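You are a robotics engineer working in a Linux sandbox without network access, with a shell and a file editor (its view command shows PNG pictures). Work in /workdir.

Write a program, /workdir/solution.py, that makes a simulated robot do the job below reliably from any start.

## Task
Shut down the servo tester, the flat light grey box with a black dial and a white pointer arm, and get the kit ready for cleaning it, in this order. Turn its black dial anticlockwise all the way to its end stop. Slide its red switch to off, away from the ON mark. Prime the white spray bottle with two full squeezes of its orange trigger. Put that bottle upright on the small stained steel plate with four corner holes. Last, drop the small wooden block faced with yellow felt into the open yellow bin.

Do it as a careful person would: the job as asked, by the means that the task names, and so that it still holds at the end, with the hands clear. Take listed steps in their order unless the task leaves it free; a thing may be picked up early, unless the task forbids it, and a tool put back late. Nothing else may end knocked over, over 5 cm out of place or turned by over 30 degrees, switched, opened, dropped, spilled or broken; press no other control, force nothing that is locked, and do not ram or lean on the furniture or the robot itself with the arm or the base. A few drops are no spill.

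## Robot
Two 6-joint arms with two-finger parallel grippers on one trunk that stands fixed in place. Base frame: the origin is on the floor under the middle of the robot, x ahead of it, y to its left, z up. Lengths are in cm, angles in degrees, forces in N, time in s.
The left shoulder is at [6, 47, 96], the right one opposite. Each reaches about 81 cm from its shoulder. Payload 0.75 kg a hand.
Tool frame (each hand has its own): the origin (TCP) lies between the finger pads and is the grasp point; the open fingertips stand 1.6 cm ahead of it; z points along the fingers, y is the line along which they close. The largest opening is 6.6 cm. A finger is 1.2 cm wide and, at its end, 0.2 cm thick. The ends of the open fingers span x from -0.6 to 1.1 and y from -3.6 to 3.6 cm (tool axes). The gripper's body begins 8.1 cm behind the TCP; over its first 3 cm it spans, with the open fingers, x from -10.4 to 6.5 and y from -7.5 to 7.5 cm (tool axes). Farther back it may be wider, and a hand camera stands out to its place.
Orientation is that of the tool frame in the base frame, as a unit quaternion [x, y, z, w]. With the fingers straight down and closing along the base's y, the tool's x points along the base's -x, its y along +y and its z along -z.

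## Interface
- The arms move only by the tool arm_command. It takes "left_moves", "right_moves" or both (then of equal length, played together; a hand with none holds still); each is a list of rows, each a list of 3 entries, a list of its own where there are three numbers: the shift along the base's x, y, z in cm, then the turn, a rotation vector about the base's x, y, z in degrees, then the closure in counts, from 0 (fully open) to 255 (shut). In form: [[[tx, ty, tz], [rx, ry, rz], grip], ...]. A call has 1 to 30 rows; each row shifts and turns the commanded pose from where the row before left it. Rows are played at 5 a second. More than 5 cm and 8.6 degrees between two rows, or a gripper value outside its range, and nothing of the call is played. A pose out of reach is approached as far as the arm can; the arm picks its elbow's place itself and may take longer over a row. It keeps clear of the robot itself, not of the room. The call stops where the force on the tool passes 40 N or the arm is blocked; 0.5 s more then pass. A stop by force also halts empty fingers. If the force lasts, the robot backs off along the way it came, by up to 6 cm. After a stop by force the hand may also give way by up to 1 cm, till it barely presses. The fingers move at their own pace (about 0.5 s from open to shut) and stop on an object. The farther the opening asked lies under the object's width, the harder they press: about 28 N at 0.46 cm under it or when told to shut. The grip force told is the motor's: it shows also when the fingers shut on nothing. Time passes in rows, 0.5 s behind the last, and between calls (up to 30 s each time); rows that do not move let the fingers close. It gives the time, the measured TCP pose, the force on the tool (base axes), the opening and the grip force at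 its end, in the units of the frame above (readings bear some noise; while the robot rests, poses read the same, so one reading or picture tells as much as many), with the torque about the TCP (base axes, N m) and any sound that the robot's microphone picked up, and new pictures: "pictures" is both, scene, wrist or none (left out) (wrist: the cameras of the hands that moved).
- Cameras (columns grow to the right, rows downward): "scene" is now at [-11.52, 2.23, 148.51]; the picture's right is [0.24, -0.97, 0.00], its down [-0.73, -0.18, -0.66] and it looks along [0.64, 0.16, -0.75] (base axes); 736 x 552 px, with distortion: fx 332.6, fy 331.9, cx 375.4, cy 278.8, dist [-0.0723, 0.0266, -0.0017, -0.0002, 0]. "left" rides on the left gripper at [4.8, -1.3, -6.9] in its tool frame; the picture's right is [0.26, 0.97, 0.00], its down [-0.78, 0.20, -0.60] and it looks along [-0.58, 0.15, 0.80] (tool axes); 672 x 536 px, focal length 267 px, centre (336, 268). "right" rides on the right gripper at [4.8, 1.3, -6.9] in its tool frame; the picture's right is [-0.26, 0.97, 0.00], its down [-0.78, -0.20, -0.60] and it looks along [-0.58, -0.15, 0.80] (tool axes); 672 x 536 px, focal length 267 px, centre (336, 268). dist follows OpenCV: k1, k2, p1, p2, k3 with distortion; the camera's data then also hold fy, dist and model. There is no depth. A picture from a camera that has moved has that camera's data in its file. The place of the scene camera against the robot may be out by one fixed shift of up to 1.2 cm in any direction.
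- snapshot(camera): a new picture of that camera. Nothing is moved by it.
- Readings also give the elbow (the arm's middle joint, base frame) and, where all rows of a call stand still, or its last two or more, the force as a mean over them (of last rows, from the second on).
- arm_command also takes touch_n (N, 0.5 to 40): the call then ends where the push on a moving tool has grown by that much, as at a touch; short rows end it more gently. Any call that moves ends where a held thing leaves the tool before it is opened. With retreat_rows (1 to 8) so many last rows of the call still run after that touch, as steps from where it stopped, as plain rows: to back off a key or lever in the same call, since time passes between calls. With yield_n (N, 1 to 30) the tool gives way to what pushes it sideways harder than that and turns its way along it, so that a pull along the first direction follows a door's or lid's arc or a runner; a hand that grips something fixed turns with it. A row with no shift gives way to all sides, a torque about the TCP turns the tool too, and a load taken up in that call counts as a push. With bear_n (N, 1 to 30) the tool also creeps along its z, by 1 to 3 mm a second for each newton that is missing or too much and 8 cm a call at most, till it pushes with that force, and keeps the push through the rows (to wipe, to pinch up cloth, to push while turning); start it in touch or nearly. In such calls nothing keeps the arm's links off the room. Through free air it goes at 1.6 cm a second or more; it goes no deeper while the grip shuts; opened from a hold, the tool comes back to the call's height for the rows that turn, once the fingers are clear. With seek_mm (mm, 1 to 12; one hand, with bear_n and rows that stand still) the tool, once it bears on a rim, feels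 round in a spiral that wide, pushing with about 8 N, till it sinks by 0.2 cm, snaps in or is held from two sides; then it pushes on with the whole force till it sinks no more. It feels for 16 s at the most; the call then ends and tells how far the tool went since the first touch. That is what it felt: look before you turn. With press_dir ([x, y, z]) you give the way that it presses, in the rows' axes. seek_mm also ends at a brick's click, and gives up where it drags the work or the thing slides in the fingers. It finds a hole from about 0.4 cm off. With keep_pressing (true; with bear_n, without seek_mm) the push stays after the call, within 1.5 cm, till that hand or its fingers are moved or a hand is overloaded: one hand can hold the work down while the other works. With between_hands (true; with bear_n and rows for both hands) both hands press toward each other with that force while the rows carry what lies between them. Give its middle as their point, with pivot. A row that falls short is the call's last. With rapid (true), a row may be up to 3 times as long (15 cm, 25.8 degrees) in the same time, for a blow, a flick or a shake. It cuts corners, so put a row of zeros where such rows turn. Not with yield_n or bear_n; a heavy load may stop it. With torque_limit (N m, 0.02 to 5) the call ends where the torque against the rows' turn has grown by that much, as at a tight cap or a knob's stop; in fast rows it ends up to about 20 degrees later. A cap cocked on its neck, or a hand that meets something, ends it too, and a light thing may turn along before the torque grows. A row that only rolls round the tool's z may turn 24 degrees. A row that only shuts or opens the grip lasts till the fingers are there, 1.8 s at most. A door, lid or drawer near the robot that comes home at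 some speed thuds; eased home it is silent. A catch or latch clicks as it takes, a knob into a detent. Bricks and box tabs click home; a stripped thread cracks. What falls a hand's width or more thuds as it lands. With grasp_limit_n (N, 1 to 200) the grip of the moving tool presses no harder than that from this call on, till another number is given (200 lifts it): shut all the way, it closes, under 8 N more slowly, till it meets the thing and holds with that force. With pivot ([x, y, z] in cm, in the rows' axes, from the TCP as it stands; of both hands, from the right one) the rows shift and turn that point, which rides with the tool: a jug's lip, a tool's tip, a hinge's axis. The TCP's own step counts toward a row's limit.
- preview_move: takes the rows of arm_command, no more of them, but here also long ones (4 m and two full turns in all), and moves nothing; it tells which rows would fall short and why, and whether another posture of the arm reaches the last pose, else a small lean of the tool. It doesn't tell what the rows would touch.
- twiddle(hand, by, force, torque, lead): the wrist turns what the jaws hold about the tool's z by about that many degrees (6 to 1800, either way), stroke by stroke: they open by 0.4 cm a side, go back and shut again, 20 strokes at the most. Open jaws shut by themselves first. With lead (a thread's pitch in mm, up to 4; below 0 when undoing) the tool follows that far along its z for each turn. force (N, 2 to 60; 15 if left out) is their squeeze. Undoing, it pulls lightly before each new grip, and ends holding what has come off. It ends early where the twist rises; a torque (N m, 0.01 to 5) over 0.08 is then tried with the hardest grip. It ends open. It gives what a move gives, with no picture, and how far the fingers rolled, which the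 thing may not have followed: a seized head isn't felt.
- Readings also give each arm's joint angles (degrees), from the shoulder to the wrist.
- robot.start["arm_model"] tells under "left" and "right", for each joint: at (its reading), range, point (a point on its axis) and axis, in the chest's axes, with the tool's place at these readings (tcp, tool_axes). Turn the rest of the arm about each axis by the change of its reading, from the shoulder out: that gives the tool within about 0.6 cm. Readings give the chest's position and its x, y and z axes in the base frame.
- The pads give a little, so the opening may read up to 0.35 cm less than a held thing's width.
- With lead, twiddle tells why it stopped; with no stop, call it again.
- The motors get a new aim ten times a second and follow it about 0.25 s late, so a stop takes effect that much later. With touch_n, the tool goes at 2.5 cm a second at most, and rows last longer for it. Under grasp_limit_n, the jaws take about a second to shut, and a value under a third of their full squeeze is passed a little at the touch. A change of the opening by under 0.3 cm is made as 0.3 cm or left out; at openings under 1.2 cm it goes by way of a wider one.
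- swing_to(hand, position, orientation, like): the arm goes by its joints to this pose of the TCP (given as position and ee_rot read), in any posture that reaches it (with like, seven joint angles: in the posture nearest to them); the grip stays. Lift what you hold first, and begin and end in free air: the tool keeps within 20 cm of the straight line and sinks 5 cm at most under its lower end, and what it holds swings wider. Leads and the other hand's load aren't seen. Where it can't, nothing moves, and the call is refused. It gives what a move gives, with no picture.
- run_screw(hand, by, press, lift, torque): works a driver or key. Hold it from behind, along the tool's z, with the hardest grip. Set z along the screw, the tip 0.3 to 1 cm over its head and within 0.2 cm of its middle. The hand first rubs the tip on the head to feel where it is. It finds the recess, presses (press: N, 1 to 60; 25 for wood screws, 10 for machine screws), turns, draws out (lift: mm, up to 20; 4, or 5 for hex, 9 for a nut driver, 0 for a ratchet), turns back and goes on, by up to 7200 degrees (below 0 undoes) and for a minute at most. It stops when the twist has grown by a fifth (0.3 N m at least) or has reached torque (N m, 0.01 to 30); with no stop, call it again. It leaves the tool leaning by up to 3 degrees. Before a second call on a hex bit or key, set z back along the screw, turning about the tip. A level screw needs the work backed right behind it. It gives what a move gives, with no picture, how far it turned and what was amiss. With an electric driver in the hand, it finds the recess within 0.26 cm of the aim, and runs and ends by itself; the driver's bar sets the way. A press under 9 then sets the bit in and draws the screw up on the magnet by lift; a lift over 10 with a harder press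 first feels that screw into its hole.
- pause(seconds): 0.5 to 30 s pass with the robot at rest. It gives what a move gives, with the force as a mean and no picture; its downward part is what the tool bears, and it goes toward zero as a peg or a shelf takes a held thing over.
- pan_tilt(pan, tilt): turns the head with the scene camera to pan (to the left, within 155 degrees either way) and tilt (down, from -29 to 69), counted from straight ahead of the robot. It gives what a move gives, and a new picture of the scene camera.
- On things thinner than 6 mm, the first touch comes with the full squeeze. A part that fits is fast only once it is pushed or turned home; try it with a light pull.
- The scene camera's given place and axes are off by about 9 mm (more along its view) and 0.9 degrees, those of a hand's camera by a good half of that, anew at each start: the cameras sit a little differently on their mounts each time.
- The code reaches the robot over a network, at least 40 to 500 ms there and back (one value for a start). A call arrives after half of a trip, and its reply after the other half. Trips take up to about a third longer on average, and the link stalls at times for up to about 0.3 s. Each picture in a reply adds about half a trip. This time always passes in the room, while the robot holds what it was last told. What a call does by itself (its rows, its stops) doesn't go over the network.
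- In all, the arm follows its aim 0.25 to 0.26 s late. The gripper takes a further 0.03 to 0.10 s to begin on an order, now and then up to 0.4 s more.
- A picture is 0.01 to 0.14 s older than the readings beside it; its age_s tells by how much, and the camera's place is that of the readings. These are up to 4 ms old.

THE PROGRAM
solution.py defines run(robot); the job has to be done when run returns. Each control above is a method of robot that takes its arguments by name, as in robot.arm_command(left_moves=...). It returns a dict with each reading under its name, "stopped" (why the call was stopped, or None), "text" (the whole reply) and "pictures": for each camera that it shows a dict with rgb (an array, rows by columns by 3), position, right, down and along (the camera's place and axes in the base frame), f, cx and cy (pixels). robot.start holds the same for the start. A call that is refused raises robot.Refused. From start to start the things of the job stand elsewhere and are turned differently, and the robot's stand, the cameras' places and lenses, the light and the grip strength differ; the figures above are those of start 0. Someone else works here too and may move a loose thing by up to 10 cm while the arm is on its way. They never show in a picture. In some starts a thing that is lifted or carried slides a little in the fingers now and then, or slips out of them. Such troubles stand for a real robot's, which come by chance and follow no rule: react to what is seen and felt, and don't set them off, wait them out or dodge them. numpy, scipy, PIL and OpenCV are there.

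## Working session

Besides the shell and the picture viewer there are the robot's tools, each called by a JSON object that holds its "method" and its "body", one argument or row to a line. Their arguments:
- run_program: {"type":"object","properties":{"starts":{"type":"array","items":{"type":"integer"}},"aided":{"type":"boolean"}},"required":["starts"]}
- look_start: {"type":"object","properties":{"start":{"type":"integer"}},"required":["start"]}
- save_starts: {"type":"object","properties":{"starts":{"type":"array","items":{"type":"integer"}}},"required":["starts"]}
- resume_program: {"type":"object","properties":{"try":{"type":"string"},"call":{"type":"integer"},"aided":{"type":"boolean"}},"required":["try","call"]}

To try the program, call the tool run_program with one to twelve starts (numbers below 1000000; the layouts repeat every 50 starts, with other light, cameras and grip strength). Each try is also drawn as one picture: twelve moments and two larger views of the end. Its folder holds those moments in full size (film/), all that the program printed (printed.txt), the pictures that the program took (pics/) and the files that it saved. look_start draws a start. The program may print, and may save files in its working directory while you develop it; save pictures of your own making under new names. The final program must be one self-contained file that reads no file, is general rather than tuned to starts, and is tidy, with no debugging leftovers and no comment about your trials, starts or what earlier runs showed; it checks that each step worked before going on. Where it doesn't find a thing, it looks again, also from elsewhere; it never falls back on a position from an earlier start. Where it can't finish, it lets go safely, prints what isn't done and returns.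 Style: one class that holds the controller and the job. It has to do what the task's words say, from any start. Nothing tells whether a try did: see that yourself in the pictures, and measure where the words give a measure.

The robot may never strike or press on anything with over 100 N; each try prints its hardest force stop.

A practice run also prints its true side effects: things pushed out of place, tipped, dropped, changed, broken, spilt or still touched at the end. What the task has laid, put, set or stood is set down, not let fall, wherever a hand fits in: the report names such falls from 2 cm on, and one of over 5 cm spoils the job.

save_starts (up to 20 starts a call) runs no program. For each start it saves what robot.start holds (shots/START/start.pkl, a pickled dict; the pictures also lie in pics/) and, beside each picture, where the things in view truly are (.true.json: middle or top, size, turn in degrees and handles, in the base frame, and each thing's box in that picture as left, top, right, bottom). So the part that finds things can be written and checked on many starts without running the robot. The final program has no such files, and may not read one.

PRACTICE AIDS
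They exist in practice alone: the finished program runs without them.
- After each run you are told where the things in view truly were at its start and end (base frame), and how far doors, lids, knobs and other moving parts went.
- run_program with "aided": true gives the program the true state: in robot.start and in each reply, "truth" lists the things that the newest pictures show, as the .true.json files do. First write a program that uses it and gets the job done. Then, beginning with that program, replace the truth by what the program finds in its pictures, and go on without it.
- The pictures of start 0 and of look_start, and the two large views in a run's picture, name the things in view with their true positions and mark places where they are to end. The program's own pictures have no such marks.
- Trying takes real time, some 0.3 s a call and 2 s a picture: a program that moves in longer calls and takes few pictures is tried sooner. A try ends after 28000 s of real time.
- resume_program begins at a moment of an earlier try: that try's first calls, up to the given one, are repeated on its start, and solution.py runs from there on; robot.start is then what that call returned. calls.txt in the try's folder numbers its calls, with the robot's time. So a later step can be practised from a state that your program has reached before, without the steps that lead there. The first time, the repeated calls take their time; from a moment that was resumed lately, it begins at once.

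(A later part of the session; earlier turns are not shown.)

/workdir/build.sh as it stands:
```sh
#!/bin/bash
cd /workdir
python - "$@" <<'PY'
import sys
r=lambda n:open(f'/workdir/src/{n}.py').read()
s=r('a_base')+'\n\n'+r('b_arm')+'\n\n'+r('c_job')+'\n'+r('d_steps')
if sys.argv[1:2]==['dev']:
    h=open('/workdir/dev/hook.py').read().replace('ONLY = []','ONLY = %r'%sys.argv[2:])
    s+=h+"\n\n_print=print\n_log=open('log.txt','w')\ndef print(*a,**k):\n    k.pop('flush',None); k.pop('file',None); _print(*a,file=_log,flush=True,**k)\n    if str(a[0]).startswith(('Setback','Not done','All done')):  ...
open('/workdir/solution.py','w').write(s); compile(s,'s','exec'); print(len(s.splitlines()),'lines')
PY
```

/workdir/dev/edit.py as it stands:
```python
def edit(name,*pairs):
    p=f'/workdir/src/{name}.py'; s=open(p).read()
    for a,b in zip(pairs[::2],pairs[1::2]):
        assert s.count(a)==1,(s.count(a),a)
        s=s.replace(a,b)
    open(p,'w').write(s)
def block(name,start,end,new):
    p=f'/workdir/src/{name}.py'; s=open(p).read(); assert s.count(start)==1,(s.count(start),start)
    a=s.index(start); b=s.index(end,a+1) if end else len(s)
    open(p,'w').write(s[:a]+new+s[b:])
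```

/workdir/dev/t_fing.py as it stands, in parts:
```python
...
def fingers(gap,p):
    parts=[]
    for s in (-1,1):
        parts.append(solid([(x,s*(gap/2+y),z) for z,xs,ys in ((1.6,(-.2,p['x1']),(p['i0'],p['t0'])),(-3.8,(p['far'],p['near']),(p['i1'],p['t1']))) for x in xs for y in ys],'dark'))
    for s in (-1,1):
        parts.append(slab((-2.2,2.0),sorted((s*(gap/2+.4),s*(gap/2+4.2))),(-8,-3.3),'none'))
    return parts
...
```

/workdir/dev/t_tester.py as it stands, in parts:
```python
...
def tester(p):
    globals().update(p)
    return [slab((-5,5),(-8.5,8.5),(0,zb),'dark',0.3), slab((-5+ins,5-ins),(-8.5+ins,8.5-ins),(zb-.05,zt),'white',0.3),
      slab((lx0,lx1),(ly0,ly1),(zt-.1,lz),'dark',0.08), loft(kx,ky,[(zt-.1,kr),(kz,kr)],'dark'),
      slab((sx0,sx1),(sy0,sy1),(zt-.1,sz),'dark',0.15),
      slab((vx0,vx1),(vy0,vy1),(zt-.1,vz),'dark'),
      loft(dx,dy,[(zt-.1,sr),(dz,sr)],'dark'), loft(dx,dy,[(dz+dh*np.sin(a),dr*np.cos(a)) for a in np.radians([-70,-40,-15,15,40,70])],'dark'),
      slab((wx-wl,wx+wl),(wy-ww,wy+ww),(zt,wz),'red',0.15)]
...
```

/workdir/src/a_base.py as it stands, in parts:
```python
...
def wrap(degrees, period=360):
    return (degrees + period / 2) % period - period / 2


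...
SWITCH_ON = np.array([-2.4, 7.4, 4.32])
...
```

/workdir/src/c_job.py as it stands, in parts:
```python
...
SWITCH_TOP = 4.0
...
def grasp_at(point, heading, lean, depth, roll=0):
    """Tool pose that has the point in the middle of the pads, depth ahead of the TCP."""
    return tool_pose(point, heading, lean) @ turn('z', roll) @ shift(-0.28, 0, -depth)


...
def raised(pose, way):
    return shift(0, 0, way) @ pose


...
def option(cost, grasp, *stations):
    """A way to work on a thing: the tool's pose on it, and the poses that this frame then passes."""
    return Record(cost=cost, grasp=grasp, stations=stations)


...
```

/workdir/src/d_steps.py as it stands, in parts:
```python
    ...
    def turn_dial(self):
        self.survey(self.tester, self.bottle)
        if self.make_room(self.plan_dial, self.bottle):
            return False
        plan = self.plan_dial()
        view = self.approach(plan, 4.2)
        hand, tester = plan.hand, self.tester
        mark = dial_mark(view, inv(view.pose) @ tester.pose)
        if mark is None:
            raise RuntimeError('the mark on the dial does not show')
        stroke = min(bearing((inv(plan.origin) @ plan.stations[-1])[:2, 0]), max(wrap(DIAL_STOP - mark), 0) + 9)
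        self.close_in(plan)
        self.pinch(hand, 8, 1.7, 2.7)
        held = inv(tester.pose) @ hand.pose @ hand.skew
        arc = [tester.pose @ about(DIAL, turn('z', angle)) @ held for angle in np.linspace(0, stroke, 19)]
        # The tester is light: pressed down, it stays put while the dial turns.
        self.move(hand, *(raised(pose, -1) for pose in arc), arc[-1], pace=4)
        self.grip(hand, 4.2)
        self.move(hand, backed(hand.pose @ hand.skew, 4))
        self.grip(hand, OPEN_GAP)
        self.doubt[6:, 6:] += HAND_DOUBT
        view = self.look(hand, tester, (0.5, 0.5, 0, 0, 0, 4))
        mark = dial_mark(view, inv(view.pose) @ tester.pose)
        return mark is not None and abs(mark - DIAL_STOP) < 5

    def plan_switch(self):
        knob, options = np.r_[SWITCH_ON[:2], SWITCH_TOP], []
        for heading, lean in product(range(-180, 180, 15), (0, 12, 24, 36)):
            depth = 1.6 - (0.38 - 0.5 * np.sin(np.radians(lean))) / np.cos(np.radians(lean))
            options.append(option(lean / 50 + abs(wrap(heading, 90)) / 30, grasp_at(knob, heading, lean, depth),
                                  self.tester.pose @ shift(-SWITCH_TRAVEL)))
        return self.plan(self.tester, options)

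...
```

```bash
cd /workdir && python - <<'E'
import sys; sys.path.insert(0,'dev')
from edit import *
edit('d_steps','''        held = inv(tester.pose) @ hand.pose @ hand.skew
''','''        # The hand's skew stems from the arm and doesn't turn with the wrist, so it is put down to the tester.
        held = inv(tester.pose) @ hand.pose @ hand.skew
        tester.pose, hand.skew = hand.pose @ inv(held), np.eye(4)
''','''for pose in arc), arc[-1], pace=4)''','''for pose in arc), raised(arc[-1], -0.5), pace=4)''',
'''        knob, options = np.r_[SWITCH_ON[:2], SWITCH_TOP], []
        for heading, lean in product(range(-180, 180, 15), (0, 12, 24, 36)):
''','''        """Pinch the knob squarely, as the tester turns into line with the fingers."""
        knob, options = np.r_[SWITCH_ON[:2], SWITCH_TOP], []
        for side, askew, lean in product(range(0, 360, 90), (0, -8, 8), (0, 12, 24, 36)):
''','''option(lean / 50 + abs(wrap(heading, 90)) / 30, grasp_at(knob, heading, lean, depth),''','''option(lean / 50 + abs(askew) / 8, grasp_at(knob, side + askew, lean, depth),''')
E
./build.sh dev; export OMP_NUM_THREADS=1; python dev/t_plan.py 0 $(seq 0 14) > /tmp/a.txt 2>&1 & python dev/t_plan.py 0 $(seq 15 29) > /tmp/b.txt 2>&1; wait; cat /tmp/a.txt /tmp/b.txt | sed 's/ h-*[0-9]* [-0-9,>]*}/}/g' | grep "{\|FAIL" | cut -c1-150
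```

```text
1564 lines
2 dial r 0.8 sw r 0.9 trig r 0.2 {block l 1.8} plate r 0.5 bin l 1.1 28s
5 dial r 2.7 {bottle r 0.8} sw r 0.8 trig r 0.2 {bottle r 3.8} {block r 3.7} plate l 0.7 bin l 4.2 63s
16 dial r 1.8 sw r 1.4 trig r 0.4 {bottle r 0.5} plate l 1.4 {block r 3.2} bin l 2.4 47s
22 dial r 0.8 sw r 0.5 {bottle r 3.7} trig r 0.1 plate l 0.8 bin l 1.4 2s
23 dial r 0.9 sw r 0.7 trig r 0.2 {bottle r 1.7} plate l 2.4 bin l 2.1 7s
24 dial r 0.9 sw r 0.7 trig r 0.4 {bottle r 2.5} {block l 3.8} plate l 11.9 bin l 3.5 17s
```

{"method": "run_program", "body": {
  "starts": [24,13,15,19],
  "aided": true
}}

```text
start 24: the program ran to its end; ended at 714 s after 398 calls; force stops 0; side effects: none; picture: runs/034_start24/film.png
truly, at the start (base frame, cm): servo dial middle [62.4, -31.1, 94.3], turned to 80.0 degrees (shut 0.0, open 120.0); servo tester switch middle [60.6, -27.6, 93.8], slid to 1.0 (shut 0.0, open 1.0); flux remover bottle trigger middle [70.0, -14.7, 108.0], turned to -0.0 degrees (shut 0.0, open 20.0); flux remover bottle middle [69.4, -11.7, 101.2], turned 102.0 degrees; steel plate middle [65.4, 4.3, 90.2], turned -90.0 degrees; felt block middle [55.3, 0.3, 91.8], turned 89.0 degrees; parts bin middle [58.8, 30.2, 92.6], turned 146.0 degrees; vice screw bar middle [43.6, 72.0, 94.6], turned to 0.0 degrees (shut 0.0, open 200.0); vice jaw middle [51.1, 72.0, 97.0], slid to 0.0 (shut 0.0, open 8.0); sanding block middle [59.0, 51.0, 91.5], turned -85.0 degrees
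truly, at the end (base frame, cm): servo dial middle [61.9, -32.1, 94.3], turned to 0.0 degrees (shut 0.0, open 120.0); servo tester switch middle [58.9, -28.7, 93.8], slid to -0.0 (shut 0.0, open 1.0); flux remover bottle trigger middle [67.2, 0.8, 108.5], turned to -0.0 degrees (shut 0.0, open 20.0); flux remover bottle middle [65.7, 3.5, 101.7], turned 120.0 degrees; steel plate middle [65.4, 4.3, 90.2], turned -90.0 degrees; felt block middle [59.4, 29.1, 92.2], turned 138.0 degrees; parts bin middle [58.8, 30.2, 92.6], turned 146.0 degrees; vice screw bar middle [43.6, 72.0, 94.6], turned to 0.0 degrees (shut 0.0, open 200.0); vice jaw middle [51.1, 72.0, 97.0], slid to 0.0 (shut 0.0, open 8.0); sanding block middle [59.0, 51.0, 91.5], turned -85.0 degrees; sweep key middle [59.1, -35.3, 93.4], slid to -0.0 (shut 0.0, open 0.2); servo horn middle [63.0, -39.7, 95.8], turned to -60.0 degrees (shut -70.0, open 70.0)
truly, parts that move: servo dial turns from 0 (shut) to 120 (open) degrees: 80 at the start, 0 to 80 on the way, 0 at the end; servo tester switch slides from 0 (shut) to 10 (open) mm: 10 at the start, -0 to 10 on the way, -0 at the end; flux remover bottle trigger turns from 0 (shut) to 20 (open) degrees: -0 at the start, -0 to 20 on the way, -0 at the end; vice screw bar turns from 0 (shut) to 200 (open) degrees: 0 at the start, 0 to 0 on the way, 0 at the end; vice jaw slides from 0 (shut) to 80 (open) mm: 0 at the start, 0 to 0 on the way, 0 at the end; servo horn turns from -70 (shut) to 70 (open) degrees: 20 at the start, -60 to 20 on the way, -60 at the end; sweep key slides from 0 (shut) to 2 (open) mm: -0 at the start, -0 to -0 on the way, -0 at the end; test key slides from 0 (shut) to 2 (open) mm: -0 at the start, -0 to -0 on the way, -0 at the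 end
Setback (slide the switch to off): the tester is not where it was
Setback (put the bottle on the plate): no hand gets at it
Setback (put the bottle on the plate): no way to carry it there
Setback (put the bottle on the plate): no way to carry it there
Setback (put the bottle on the plate): the bottle is not where it was
Setback (put the bottle on the plate): the block is not where it was
All done.

start 13: the program ran to its end; ended at 260 s after 183 calls; force stops 0; side effects: none; picture: runs/034_start13/film.png
truly, at the start (base frame, cm): servo dial middle [57.4, -21.1, 94.3], turned to 80.0 degrees (shut 0.0, open 120.0); servo tester switch middle [55.6, -17.6, 93.8], slid to 1.0 (shut 0.0, open 1.0); flux remover bottle trigger middle [54.7, -1.1, 108.0], turned to -0.0 degrees (shut 0.0, open 20.0); flux remover bottle middle [53.4, -3.8, 101.2], turned -116.0 degrees; steel plate middle [62.0, 17.0, 90.2], turned -90.0 degrees; felt block middle [51.7, 9.9, 91.8], turned -178.0 degrees; parts bin middle [61.4, 39.7, 92.6], turned 35.0 degrees; wire brush middle [51.5, -77.0, 92.0], turned -88.0 degrees
truly, at the end (base frame, cm): servo dial middle [56.7, -21.1, 94.3], turned to 0.0 degrees (shut 0.0, open 120.0); servo tester switch middle [53.9, -17.6, 93.8], slid to 0.0 (shut 0.0, open 1.0); flux remover bottle trigger middle [60.3, 19.9, 108.5], turned to -0.0 degrees (shut 0.0, open 20.0); flux remover bottle middle [61.9, 17.2, 101.7], turned -60.0 degrees; steel plate middle [62.0, 17.0, 90.2], turned -90.0 degrees; felt block middle [53.1, 15.8, 91.8], turned -178.0 degrees; parts bin middle [61.4, 39.7, 92.6], turned 35.0 degrees; sanding block middle [54.0, 61.0, 91.5], turned -85.0 degrees; vice screw bar middle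 [38.6, 82.0, 94.6], turned to 0.0 degrees (shut 0.0, open 200.0); vice jaw middle [46.1, 82.0, 97.0], slid to 0.0 (shut 0.0, open 8.0); servo horn middle [57.8, -28.7, 95.8], turned to -60.0 degrees (shut -70.0, open 70.0)
truly, parts that move: servo dial turns from 0 (shut) to 120 (open) degrees: 80 at the start, -0 to 80 on the way, 0 at the end; servo tester switch slides from 0 (shut) to 10 (open) mm: 10 at the start, -0 to 10 on the way, 0 at the end; flux remover bottle trigger turns from 0 (shut) to 20 (open) degrees: -0 at the start, -0 to 20 on the way, -0 at the end; servo horn turns from -70 (shut) to 70 (open) degrees: 20 at the start, -60 to 20 on the way, -60 at the end; vice screw bar turns from 0 (shut) to 200 (open) degrees: 0 at the start, 0 to 0 on the way, 0 at the end; vice jaw slides from 0 (shut) to 80 (open) mm: 0 at the start, 0 to 0 on the way, 0 at the end; sweep key slides from 0 (shut) to 2 (open) mm: -0 at the start, -0 to -0 on the way, -0 at the end; test key slides from 0 (shut) to 2 (open) mm: -0 at the start, -0 to -0 on the way, -0 at the end
Setback (drop the block into the bin): stopped in row 7 (left hand): the held thing left the tool; the commanded pose is now the measured one
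All done.

start 15: the program ran to its end; ended at 211 s after 180 calls; force stops 0; side effects: none; picture: runs/034_start15/film.png
truly, at the start (base frame, cm): servo dial middle [52.4, -31.1, 94.3], turned to 80.0 degrees (shut 0.0, open 120.0); servo tester switch middle [50.6, -27.6, 93.8], slid to 1.0 (shut 0.0, open 1.0); flux remover bottle trigger middle [47.1, -21.7, 108.0], turned to -0.0 degrees (shut 0.0, open 20.0); flux remover bottle middle [47.0, -18.6, 101.2], turned 93.0 degrees; steel plate middle [55.8, 5.1, 90.2], turned -81.0 degrees; felt block middle [43.5, -1.3, 91.8], turned 112.0 degrees; parts bin middle [45.0, 24.0, 92.6], turned 26.0 degrees; sanding block middle [49.0, 51.0, 91.5], turned -85.0 degrees; vice screw bar middle [33.6, 72.0, 94.6], turned to 0.0 degrees (shut 0.0, open 200.0); vice jaw middle [41.1, 72.0, 97.0], slid to 0.0 (shut 0.0, open 8.0); sweep key middle [49.5, -34.2, 93.4], slid to -0.0 (shut 0.0, open 0.2); servo tester middle [53.0, -35.0, 92.7], turned -90.0 degrees; servo horn middle [53.6, -39.8, 95.8], turned to 20.1 degrees (shut -70.0, open 70.0); printed panel middle [62.0, 51.0, 90.6], turned -87.0 degrees
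truly, at the end (base frame, cm): servo dial middle [51.9, -31.4, 94.3], turned to 0.0 degrees (shut 0.0, open 120.0); servo tester switch middle [49.0, -28.0, 93.8], slid to -0.0 (shut 0.0, open 1.0); flux remover bottle trigger middle [57.6, 1.6, 108.5], turned to -0.0 degrees (shut 0.0, open 20.0); flux remover bottle middle [55.9, 4.2, 101.7], turned 122.0 degrees; steel plate middle [55.8, 5.1, 90.2], turned -81.0 degrees; felt block middle [45.2, 23.9, 92.2], turned -153.0 degrees; parts bin middle [45.0, 24.0, 92.6], turned 26.0 degrees; vice screw bar middle [33.6, 72.0, 94.6], turned to 0.0 degrees (shut 0.0, open 200.0); vice jaw middle [41.1, 72.0, 97.0], slid to 0.0 (shut 0.0, open 8.0); sanding block middle [49.0, 51.0, 91.5], turned -85.0 degrees; servo horn middle [53.0, -39.0, 95.8], turned to -60.0 degrees (shut -70.0, open 70.0); sweep key middle [49.1, -34.6, 93.4], slid to -0.0 (shut 0.0, open 0.2); servo tester middle [52.6, -35.3, 92.7], turned -88.0 degrees; printed panel middle [62.0, 51.0, 90.6], turned -87.0 degrees
truly, parts that move: servo dial turns from 0 (shut) to 120 (open) degrees: 80 at the start, -0 to 80.6 on the way, 0 at the end; servo tester switch slides from 0 (shut) to 10 (open) mm: 10 at the start, -0 to 10 on the way, -0 at the end; flux remover bottle trigger turns from 0 (shut) to 20 (open) degrees: -0 at the start, -0 to 20 on the way, -0 at the end; vice screw bar turns from 0 (shut) to 200 (open) degrees: 0 at the start, 0 to 0 on the way, 0 at the end; vice jaw slides from 0 (shut) to 80 (open) mm: 0 at the start, 0 to 0 on the way, 0 at the end; sweep key slides from 0 (shut) to 2 (open) mm: -0 at the start, -0 to -0 on the way, -0 at the end; servo horn turns from -70 (shut) to 70 (open) degrees: 20.1 at the start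, -60 to 20.4 on the way, -60 at the end; test key slides from 0 (shut) to 2 (open) mm: -0 at the start, -0 to -0 on the way, -0 at the end
All done.

start 19: the program ran to its end; ended at 200 s after 175 calls; force stops 0; side effects: none; picture: runs/034_start19/film.png
truly, at the start (base frame, cm): servo dial middle [52.4, -21.1, 94.3], turned to 80.0 degrees (shut 0.0, open 120.0); servo tester switch middle [50.6, -17.6, 93.8], slid to 1.0 (shut 0.0, open 1.0); flux remover bottle trigger middle [43.0, 10.1, 108.0], turned to -0.0 degrees (shut 0.0, open 20.0); flux remover bottle middle [42.6, 7.0, 101.2], turned -97.0 degrees; steel plate middle [57.4, 5.3, 90.2], turned -79.0 degrees; felt block middle [43.8, 23.4, 91.8], turned 24.0 degrees; parts bin middle [46.8, 36.6, 92.6], turned 56.0 degrees; sweep key middle [49.5, -24.2, 93.4], slid to -0.0 (shut 0.0, open 0.2); servo tester middle [53.0, -25.0, 92.7], turned -90.0 degrees; servo horn middle [53.6, -29.8, 95.8], turned to 20.1 degrees (shut -70.0, open 70.0)
truly, at the end (base frame, cm): servo dial middle [52.1, -21.2, 94.3], turned to 0.0 degrees (shut 0.0, open 120.0); servo tester switch middle [49.2, -17.7, 93.8], slid to -0.0 (shut 0.0, open 1.0); flux remover bottle trigger middle [60.5, 9.3, 108.5], turned to -0.0 degrees (shut 0.0, open 20.0); flux remover bottle middle [59.7, 6.3, 101.7], turned -104.0 degrees; steel plate middle [57.4, 5.3, 90.2], turned -79.0 degrees; felt block middle [46.2, 36.7, 92.2], turned 64.0 degrees; parts bin middle [46.7, 36.6, 92.6], turned 57.0 degrees; sanding block middle [49.0, 61.0, 91.5], turned -85.0 degrees; vice screw bar middle [33.6, 82.0, 94.6], turned to 0.0 degrees (shut 0.0, open 200.0); vice jaw middle [41.1, 82.0, 97.0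], slid to 0.0 (shut 0.0, open 8.0); servo horn middle [53.0, -28.8, 95.8], turned to -60.0 degrees (shut -70.0, open 70.0); wire brush middle [46.5, -77.0, 92.0], turned -88.0 degrees; sweep key middle [49.2, -24.3, 93.4], slid to -0.0 (shut 0.0, open 0.2); printed panel middle [62.0, 61.0, 90.6], turned -87.0 degrees
truly, parts that move: servo dial turns from 0 (shut) to 120 (open) degrees: 80 at the start, -0 to 80 on the way, 0 at the end; servo tester switch slides from 0 (shut) to 10 (open) mm: 10 at the start, -0 to 10 on the way, -0 at the end; flux remover bottle trigger turns from 0 (shut) to 20 (open) degrees: -0 at the start, -0 to 20 on the way, -0 at the end; sweep key slides from 0 (shut) to 2 (open) mm: -0 at the start, -0 to -0 on the way, -0 at the end; servo horn turns from -70 (shut) to 70 (open) degrees: 20.1 at the start, -60 to 20.1 on the way, -60 at the end; test key slides from 0 (shut) to 2 (open) mm: -0 at the start, -0 to -0 on the way, -0 at the end; vice jaw slides from 0 (shut) to 80 (open) mm: 0 at the start, 0 to 0 on the way, 0 at the end; vice screw bar turns from 0 (shut) to 200 (open) degrees: 0 at the start, 0 to 0 on the way, 0 at the end
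All done.
```

```bash
cd /workdir && wc -l src/*.py && cat src/a_base.py
```

```text
  440 src/a_base.py
  116 src/b_arm.py
  538 src/c_job.py
  341 src/d_steps.py
 1435 total
"""Shut down the servo tester and get the cleaning kit ready.

Things are found by fitting the outlines of simple solid models to the pictures: first in the
scene picture, then more finely, again and again, with the camera of the hand that works on them.
Lengths are in cm, angles in degrees, poses are 4 x 4 matrices in the base frame.
"""
from contextlib import suppress
from itertools import islice, pairwise, product
from types import SimpleNamespace as Record

import cv2
import numpy as np
from numpy.linalg import inv, norm
from scipy.linalg import block_diag
from scipy.spatial import ConvexHull
from scipy.spatial.transform import Rotation

# ---------------------------------------------------------------- poses


def shift(x, y=0.0, z=0.0):
    pose = np.eye(4)
    pose[:3, 3] = x if np.ndim(x) else (x, y, z)
    return pose


def turn(axis, degrees):
    """Pose (or a stack of poses) turned about an axis."""
    i, j = {'x': (1, 2), 'y': (2, 0), 'z': (0, 1)}[axis]
    c, s = np.cos(np.radians(degrees)), np.sin(np.radians(degrees))
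    pose = np.tile(np.eye(4), np.shape(degrees) + (1, 1))
    pose[..., i, i], pose[..., i, j], pose[..., j, i], pose[..., j, j] = c, -s, s, c
    return pose


def twist(six):
    """Pose (or a stack of poses) from a shift and a rotation vector."""
    six = np.asarray(six, float)
    pose = np.tile(np.eye(4), six.shape[:-1] + (1, 1))
    pose[..., :3, :3] = Rotation.from_rotvec(np.radians(six[..., 3:])).as_matrix()
    pose[..., :3, 3] = six[..., :3]
    return pose


def step_between(a, b):
    """Shift and rotation vector, in base axes, that lead from pose a to pose b."""
    spin = Rotation.from_matrix(b[:3, :3] @ a[:3, :3].T).as_rotvec(degrees=True)
    return b[:3, 3] - a[:3, 3], spin


def between(a, b, share):
    """The pose (or poses) at that share of the straight way from a to b."""
    pose = twist(np.multiply.outer(share, np.concatenate(step_between(a, b))))
    pose[..., :3, :3] = pose[..., :3, :3] @ a[:3, :3]
    pose[..., :3, 3] += a[:3, 3]
    return pose


def straight(poses, pace):
    """Poses along straight lines through the given ones, at most pace cm or twice as many degrees apart."""
    path = [poses[0]]
    for a, b in pairwise(poses):
        move, spin = step_between(a, b)
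        count = int(max(norm(move), norm(spin) / 2) / pace) + 1
        path.extend(between(a, b, np.arange(1, count + 1) / count))


def apply(pose, points):
    return np.asarray(points) @ np.swapaxes(pose[..., :3, :3], -1, -2) + pose[..., None, :3, 3]


def bearing(vector):
    return np.degrees(np.arctan2(vector[..., 1], vector[..., 0]))


def wrap(degrees, period=360):
    return (degrees + period / 2) % period - period / 2


def tilt_of(pose):
    return np.degrees(np.arccos(np.clip(pose[2, 2], -1, 1)))


def tool_pose(position, heading, lean):
    """Fingers closing level, pointing down and raised by lean toward the heading."""
    return shift(position) @ turn('z', heading) @ turn('y', 180 - lean)


# ---------------------------------------------------------------- models

BENCH_Z = 90.0

# How a material differs from what lies round it (or from another one), as weights on log red, green and blue.
# Any other material shows by contrast of whatever kind.
CONTRAST = {'black': (-0.6, -0.6, -0.6), 'panel': (-6, 0, 6.5), 'red': (1.6, -1.6, 0),
            'orange': (1.6, 0, -1.6), 'yellow': (0, 2, -2.3), ('wood', 'felt'): (6, -6, 0)}

# Each material's colour against the bench's (brightness, red over green, green over blue), with its spread.
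COLOUR_AXES = np.array([[1 / 3, 1, 0], [1 / 3, -1, 1], [1 / 3, 0, -1]], np.float32)
COLOURS = {'bench': ((-0.1, 0, 0), (0.3, 0.04, 0.05)),
           'panel': ((0.05, -0.06, -0.06), (0.2, 0.04, 0.04)),
           'black': ((-1.2, -0.03, -0.08), (0.5, 0.1, 0.1)),
           'red': ((-0.65, 0.65, -0.1), (0.4, 0.25, 0.15)),
           'white': ((-0.2, -0.04, -0.03), (0.25, 0.04, 0.05)),
           'orange': ((-0.75, 0.4, 0.7), (0.45, 0.15, 0.3)),
           'steel': ((-0.32, -0.05, -0.08), (0.15, 0.04, 0.04)),
           'wood': ((-0.55, 0.19, 0.17), (0.25, 0.06, 0.08)),
           'felt': ((-0.8, 0.03, 0.32), (0.3, 0.06, 0.13)),
           'yellow': ((-0.8, 0.17, 1.05), (0.4, 0.1, 0.35))}


def solid(points, material):
    hull = ConvexHull(np.asarray(points, float))
    return Record(points=hull.points[hull.vertices], material=material, area=hull.area,
                  planes=np.unique(hull.equations.round(5), axis=0))


def slab(x, y, z, material, radius=0.0):
    """Box over the given ranges, its upright edges rounded by radius."""
    angles = np.radians(np.arange(11.25, 360, 22.5))
    ring = [[np.where(v > 0, high - radius, low + radius) + 1.02 * radius * v
             for v, (low, high) in ((np.cos(a), x), (np.sin(a), y))] for a in angles]
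    return solid([(*point, level) for point in ring for level in z], material)


def lathe(x, y, rings, material, power=2.0):
    """Upright round body; a ring is (z, radius) or (z, half length, half width)."""
    angles = np.radians(np.arange(0, 360, 15))
    c, s = (np.sign(v) * abs(v) ** (2 / power) for v in (np.cos(angles), np.sin(angles)))
    return solid(np.vstack([np.c_[x + r[1] * c, y + r[-1] * s, np.full(len(c), r[0])]
                            for r in rings]), material)


def prism(profile, half_width, material):
    return solid([(x, y, z) for x, z in profile for y in (-half_width, half_width)], material)


DIAL = np.array([-0.6, 3.9, 4.65])
SWITCH_ON = np.array([-2.4, 7.4, 4.32])
SWITCH_TRAVEL = 1.0


def tester_model(slid=0.0):
    x, y, z = SWITCH_ON - (slid, 0, 0)
    knob = [(DIAL[2] + 0.55 * np.sin(a), 1.2 * np.cos(a))
            for a in np.radians([-70, -40, -15, 15, 40, 70])]
    return [slab((-5, 5), (-8.5, 8.5), (0, 3.05), 'black', 0.3),
            slab((-4.95, 4.95), (-8.45, 8.45), (3, 3.2), 'panel', 0.3),
            slab((-4.58, -2.64), (-6.84, -0.77), (3.1, 3.33), 'black', 0.08),
            lathe(-3.5, 0.78, [(3.1, 0.88), (3.54, 0.88)], 'black'),
            slab((-4.18, -1.62), (6.68, 8.33), (3.1, 3.31), 'black', 0.15),
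            slab((-1.13, 0.74), (-5.68, -1.02), (3.1, 5.3), 'black'),
            lathe(*DIAL[:2], [(3.1, 0.52), (DIAL[2], 0.52)], 'black'),
            lathe(*DIAL[:2], knob, 'black'),
            slab((x - 0.57, x + 0.57), (y - 0.75, y + 0.75), (3.2, z), 'red', 0.15)]


def bottle_model():
    """Origin under the neck, x toward the nozzle."""
    body = [(0, 3.8, 2.25), (0.5, 4.19, 2.6), (7.7, 4.19, 2.6), (8.9, 3.89, 2.45), (13.67, 1.49, 1.44)]
    return [lathe(0, 0, body, 'white', 2.3),
            lathe(0, 0, [(12, 1.39), (16.44, 1.39)], 'white'),
            prism([(-4.06, 18.46), (-3.66, 18.36), (-1.9, 19.2), (-2.5, 22.5), (-3.2, 21.5)], 1.1, 'white'),
            prism([(-1.9, 19.2), (1, 19.3), (4.49, 20.3), (4.49, 22.2), (4.2, 22.5), (-2.4, 22.5)],
                  1.1, 'white'),
            lathe(0, 0, [(18.15, 1.0), (19.5, 1.0)], 'orange'),
            lathe(0, 0, [(16.44, 1.55), (18.25, 1.55)], 'orange'),
            slab((4.4, 5.94), (-0.63, 0.63), (20.69, 22.27), 'orange'),
            prism([(3.39, 20.3), (3.92, 20.3), (4.64, 17.83), (4.09, 17.83)], 0.59, 'orange'),
            prism([(3.91, 15.72), (4.32, 15.72), (4.64, 17.83), (4.09, 17.83)], 0.59, 'orange')]


def plate_model():
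    holes = [lathe(x, y, [(0.3, 0.38), (0.51, 0.38)], 'black') for x in (-5.9, 5.9) for y in (-3.5, 3.5)]
    return [slab((-7.35, 7.35), (-4.85, 4.85), (0, 0.5), 'steel', 1.2)] + holes


def block_model():
    top = np.vstack([slab((-3.5, 3.5), (-2.25, 2.25), (2.2, 3.4), 'wood', 0.35).points,
                     slab((-3.2, 3.2), (-1.95, 1.95), (3.6, 3.7), 'wood', 0.2).points])
    return [slab((-3.42, 3.42), (-2.12, 2.12), (0, 2.2), 'felt', 0.1), solid(top, 'wood')]


def bin_model():
    return [solid(np.vstack([slab((-5.5, 5.5), (-3.4, 3.4), (0, 1), 'yellow', 1).points,
                             slab((-5.6, 5.6), (-3.6, 3.6), (4, 5.2), 'yellow', 1).points]), 'yellow')]


def finger_model(gap):
    """Both fingers in the tool frame; their roots only hide things."""
    sections = ((1.6, (-0.2, 0.77), (0.01, 0.16)), (-3.8, (-2.1, 1.83), (0.52, 2.58)))
    blades = [solid([(x, side * (gap / 2 + y), z) for z, xs, ys in sections for x in xs for y in ys],
                    'finger') for side in (-1, 1)]
    roots = [slab((-2.2, 2), sorted(side * (gap / 2 + y) for y in (0.4, 4.2)), (-8, -3.3), None)
             for side in (-1, 1)]
    return blades + roots


# ---------------------------------------------------------------- pictures


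def view_of(picture):
    pose = shift(np.array(picture['position'], float))
    axes = np.array([picture['right'], picture['down'], picture['along']]).T
    pose[:3, :3] = Rotation.from_matrix(axes).as_matrix()
    smooth = cv2.GaussianBlur(picture['rgb'].astype(np.float32), (0, 0), 0.7)
    hidden = np.ones(smooth.shape[:2], np.uint8)
    hidden[4:-4, 4:-4] = 0
    return Record(log=np.log(smooth + 15), hidden=hidden, pose=pose,
                  focus=np.array([picture['f'], picture.get('fy', picture['f'])]),
                  centre=np.array([picture['cx'], picture['cy']]),
                  dist=np.array(picture.get('dist', np.zeros(5)), float))


def project(view, points):
    """Pixels of points that are given in the camera's frame."""
    depth = np.maximum(points[..., 2], 0.5)
    x, y = points[..., 0] / depth, points[..., 1] / depth
    if view.dist.any():
        k1, k2, p1, p2, k3 = view.dist
        r = np.minimum(x * x + y * y, 3)
        x, y = x * k + 2 * p1 * x * y + p2 * (r + 2 * x * x), y * k + p1 * (r + 2 * y * y) + 2 * p2 * x * y
    return np.stack([x, y], -1) * view.focus + view.centre


def sample(image, pixels):
    grid = np.atleast_2d(pixels[..., 0]).astype(np.float32), np.atleast_2d(pixels[..., 1]).astype(np.float32)
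    values = cv2.remap(image, *grid, cv2.INTER_LINEAR, borderMode=cv2.BORDER_REPLICATE)
    return values.reshape(pixels.shape[:-1] + image.shape[2:])


def hide(view, parts, placed, rim):
    """Mark what the parts cover as not to be used; placed is their pose in the camera's frame."""
    for part in parts:
        hull = cv2.convexHull(project(view, apply(placed, part.points)).astype(np.int32))
        cv2.fillConvexPoly(view.hidden, hull, 1)
        cv2.polylines(view.hidden, [hull], True, 1, 2 * rim)


def first_hit(parts, eye, targets):
    """Number of the part that the ray from the eye through each target meets first, or -1."""
    depth = np.full((len(parts) + 1, len(targets)), 1e9)
    for i, part in enumerate(parts):
        slope = (targets - eye) @ part.planes[:, :3].T
        meet = -(part.planes[:, :3] @ eye + part.planes[:, 3]) / np.where(abs(slope) < 1e-9, 1e-9, slope)
        near, far = np.where(slope < 0, meet, 0).max(1), np.where(slope >= 0, meet, np.inf).min(1)
        depth[i + 1] = np.where(near < far, near, np.inf)
    return depth.argmin(0) - 1


def outline(parts, view, placed, count):
    """Points on the model's visible edges, their outward directions in the picture and their contrasts."""
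    edges = [np.zeros((1, 9))]
    for i, part in enumerate(parts):
        corners = apply(placed, part.points)
        if part.material and corners[:, 2].min() > 0.6:
            pixels = project(view, corners)
            a = cv2.convexHull(pixels.astype(np.float32), returnPoints=False).ravel()
            b = np.roll(a, -1)
            edges.append(np.c_[part.points[a], part.points[b], pixels[b] - pixels[a], np.full(len(a), i)])
    edges = np.vstack(edges)
    size = np.array(view.hidden.shape[::-1])
    lengths = norm(edges[:, 6:8], axis=1) + 1e-9
    ends = np.cumsum(lengths)
    along = np.arange(0.5, ends[-1], 1.5)
    k = np.searchsorted(ends, along)
    share = ((ends[k] - along) / lengths[k])[:, None]
    points = edges[k, :3] * share + edges[k, 3:6] * (1 - share)
    chosen = np.flatnonzero((abs(project(view, apply(placed, points)) - size / 2) < size / 2).all(1))
    chosen = chosen[::len(chosen) // count + 1]
    k, points = k[chosen], points[chosen]
    normals = edges[k][:, [7, 6]] * [1, -1] / lengths[k, None]
    owner = edges[k, 8].astype(int)
    pixel = (np.c_[normals, np.zeros(len(k))] * apply(placed, points)[:, 2:] / view.focus[0]) @ placed[:3, :3]
    eye = inv(placed)[:3, 3]
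    inside, outside = first_hit(parts, eye, points - 0.5 * pixel), first_hit(parts, eye, points + pixel)
    materials = np.array([part.material or '' for part in parts] + [''])
    keep = (inside == owner) & (outside < owner) & (materials[outside] != materials[owner])
    weights = np.array([[CONTRAST.get((inner, outer), CONTRAST.get(inner, (0, 0, 0))) for outer in materials]
                        for inner in materials], np.float32)
    return points[keep], normals[keep], weights[owner[keep], outside[keep]]


def edge_strength(step, weights):
    """How well the steps in log colour, inside minus outside, suit the contrasts: -1 to 1."""
    plain = 0.6 * abs(step).sum(-1) + 3 * abs(step[..., 0] - step[..., 2])
    return np.tanh(1.5 * np.where(weights.any(-1), (step * weights).sum(-1), plain))


def find_edges(view, pixels, normals, weights, reach):
    """Distance to the likeliest edge along each normal, and its strength."""
    offsets = np.arange(-reach - 2, reach + 3.0)
    profile = sample(view.log, pixels[:, None] + offsets[:, None] * normals[:, None])
    response = edge_strength(0.1 * (profile[:, :-2] - profile[:, 2:]), weights[:, None])
    before, peak, after, offsets = response[:, :-2], response[:, 1:-1], response[:, 2:], offsets[2:-2]
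    strength = np.where((peak >= before) & (peak > after), np.tanh(10 * peak.clip(0)), 0)
    best = np.arange(len(pixels)), (strength * np.exp(-(offsets / reach) ** 2)).argmax(1)
    bend = np.minimum((before - 2 * peak + after)[best], -1e-7)
    return offsets[best[1]] + np.clip(0.5 * (before - after)[best] / bend, -0.5, 0.5), strength[best]


def refine(parts, view, place, cov, state, reaches):
    """Pull the model's outline onto the picture's edges, against a prior of zero mean."""
    prior, nudges = inv(cov), 0.01 * np.eye(len(cov))
    for reach in reaches:
        points, normals, weights = outline(parts, view, place(state), 500)
        pixels = project(view, apply(place(state), points))
        seen = sample(view.hidden, pixels) == 0 if len(points) else np.zeros(0, bool)
        if seen.sum() < 15:
            return Record(state=state, cov=cov, score=0.0, seen=0.0)
        points, normals, weights, pixels = points[seen], normals[seen], weights[seen], pixels[seen]
        miss, strength = find_edges(view, pixels, normals, weights, reach)
        slope = ((project(view, apply(place(state + nudges), points)) - pixels) * normals).sum(-1).T / 0.01
        change = np.zeros(len(cov))
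        for scale in np.geomspace(reach, max(reach / 4, 0.7), 4):
            weight = 0.1 * strength ** 2 / (1 + ((miss - slope @ change) / scale) ** 2) ** 2
            information = slope.T @ (slope * weight[:, None]) + prior
            change = np.linalg.solve(information, slope.T @ (weight * miss) - prior @ state)
        state = state + change
    score = np.mean(strength * np.exp(-((miss - slope @ change) / 1.5) ** 2))
    return Record(state=state, cov=inv(information), score=score, seen=seen.mean())


def locate(parts, view, place, cov, rng, effort=8):
    """Fit the model to the picture.

    place maps states, expected to have zero mean and covariance cov, to poses in the camera's frame.
    Random states are tried in ever narrower swarms, and the best are refined.
    """
    size, root = len(cov), np.linalg.cholesky(cov)
    points, normals, weights = outline(parts, view, place(np.zeros(size)), 160)
    if len(points) < 10:
        return Record(state=np.zeros(size), cov=cov, score=0.0, seen=0.0)
    states = np.zeros((effort, size))
    for scale in (1, 0.4, 0.15):
        swarm = states[:, None] + scale * rng.standard_normal((effort, 160, size)) @ root.T
        pixels = project(view, apply(place(swarm.reshape(-1, size)), points))
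        blur = np.clip(0.25 * np.median(pixels[:160].std(0)), 1.5, 8)
        step = sample(view.log, pixels - blur * normals) - sample(view.log, pixels + blur * normals)
        merit = np.where(sample(view.hidden, pixels), 0.25, edge_strength(step, weights))
        merit = merit.mean(1).reshape(effort, -1)
        states = swarm[np.arange(effort), merit.argmax(1)]
    best = states[np.argsort(-merit.max(1))[:(effort + 2) // 3]]
    reaches = (6, 4, 3, 2, 2) if effort > 1 else (4, 3, 2)
    return max((refine(parts, view, place, cov, state, reaches) for state in best), key=lambda fit: fit.score)


def bench_grid(step):
    return np.array([(x, y, BENCH_Z) for x in np.arange(18, 85, step) for y in np.arange(-62, 62, step)])


def likeness(view):
    """For each material, a picture of how much each pixel looks like it: 0 to 1."""
    grid = bench_grid(2)
    pixels = project(view, apply(inv(view.pose), grid[(abs(grid[:, :2] - (57, 0)) < (12, 45)).all(1)]))
    tones = sample(view.log, pixels[sample(view.hidden, pixels) == 0])
    bench = np.median(tones[tones.sum(1) >= np.median(tones.sum(1))], axis=0)
    colour = (view.log - bench) @ COLOUR_AXES
    return {name: np.where(view.hidden, 0.1, np.exp(-0.5 * (((colour - mean) / spread) ** 2).sum(-1)))
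            .astype(np.float32) for name, (mean, spread) in COLOURS.items()}


def colour_merit(parts, view, maps, pose, shifts, rng):
    """How well the picture's colours suit the model at pose, moved by each of the shifts."""
    points = np.vstack([rng.dirichlet(np.full(len(part.points), 4 / len(part.points)), 60) @ part.points
                        for part in parts])
    owner = np.repeat(np.arange(len(parts)), 60)
    seen = first_hit(parts, (inv(pose) @ view.pose)[:3, 3], points) == owner
    materials = np.array([part.material for part in parts])[owner]
    areas = np.array([part.area for part in parts])[owner]
    merits, weights = [], []
    for material in np.unique(materials[seen]):
        group = seen & (materials == material)
        chosen = apply(pose, rng.choice(points[group], 24, p=areas[group] / areas[group].sum()))
        pixels = project(view, apply(inv(view.pose), chosen + shifts[:, None]))
        merits.append(sample(maps[material], pixels).mean(1))
        weights.append(areas[group].sum() ** 0.3)
    return np.exp(np.average(np.log(np.array(merits) + 0.05), axis=0, weights=weights))


def settle_on(parts, view, maps, pose, rng, effort):
    """Fit the model near pose, sliding and turning it on the level, and judge it by edges and colours."""
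    def moved(state):
        spin = twist(state @ np.eye(6)[[0, 1, 5]])
        return shift(pose[:3, 3]) @ spin @ shift(-pose[:3, 3]) @ pose

    fit = locate(parts, view, lambda state: inv(view.pose) @ moved(state), np.diag([1.2, 1.2, 14]) ** 2,
                 rng, effort)
    fit.pose = moved(fit.state)
    colour = colour_merit(parts, view, maps, fit.pose, np.zeros((1, 3)), rng)[0]
    fit.merit = fit.score * colour * min(1, fit.seen / 0.5)
    return fit


def search(parts, view, maps, rng):
    """The best fit of the model anywhere on the bench."""
    shifts = bench_grid(1.5) - (50, 0, BENCH_Z)
    poses = [shift(50, 0, BENCH_Z) @ turn('z', yaw) for yaw in range(0, 360, 20)]
    merits = np.array([colour_merit(parts, view, maps, pose, shifts, rng) for pose in poses])
    fits, worst = [], 0.5 * merits.max()
    while len(fits) < 30 and merits.max() > worst:
        i, j = np.unravel_index(merits.argmax(), merits.shape)
        fits.append(settle_on(parts, view, maps, shift(shifts[j]) @ poses[i], rng, 1))
        near = norm(shifts - shifts[j], axis=1) < 3
        merits[:, near] *= 0.97
        merits[np.ix_(np.arange(i - 1, i + 2) % len(poses), near)] = 0
    fits.sort(key=lambda fit: -fit.merit)
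    return max((settle_on(parts, view, maps, fit.pose, rng, 4) for fit in fits[:3]), key=lambda fit: fit.merit)


def dial_mark(view, placed):
    """Bearing of the dial's white mark on the tester, or None if it doesn't show."""
    angles, offsets = np.arange(-180, 180, 1.5), np.linspace(-0.24, 0.24, 13)
    stripes = np.array([(r, side, 0) for side in (-0.19, 0, 0.19) for r in np.linspace(0.05, 0.85, 9)])
    marks = np.array([apply(turn('z', angle), stripes) for angle in angles]).reshape(-1, 3)
    centres = np.array([(x, y, 0.55) for x, y in product(offsets, offsets)]) + DIAL
    pixels = project(view, apply(placed, centres[:, None] + marks))
    tone = sample(view.log, pixels).mean(-1).reshape(len(centres), len(angles), 3, -1)
    ridge = (tone[:, :, 1] - np.maximum(tone[:, :, 0], tone[:, :, 2])).mean(-1).max(0)
    return angles[ridge.argmax()] if ridge.max() > 0.25 else None


def switch_travel(view, placed, rng):
    """How far the red switch stands from ON, or None if it doesn't show."""
    knob = tester_model(SWITCH_TRAVEL / 2)[-1:]
    fit = locate(knob, view, lambda state: placed @ twist(-state * np.eye(6)[0]), np.array([[0.25]]), rng, 2)
    return SWITCH_TRAVEL / 2 + fit.state[0] if fit.score * fit.seen > 0.2 else None


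def bin_filled(view, placed):
    """Whether much of the bin's inside shows another colour than its yellow."""
    inside = [(x, y, 3) for x in np.linspace(-4, 4, 17) for y in np.linspace(-2, 2, 9)]
    rim = [(x, y, 4.8) for x in np.linspace(-4.5, 4.5, 19) for y in (-3.2, 3.2)]
    yellow = []
    for points in (inside, rim):
        pixels = project(view, apply(placed, points))
        yellow.append((sample(view.log, pixels) @ COLOUR_AXES[:, 2])[sample(view.hidden, pixels) == 0])
    return min(map(len, yellow)) > 10 and np.mean(yellow[0] < 0.55 * np.median(yellow[1])) > 0.3
```

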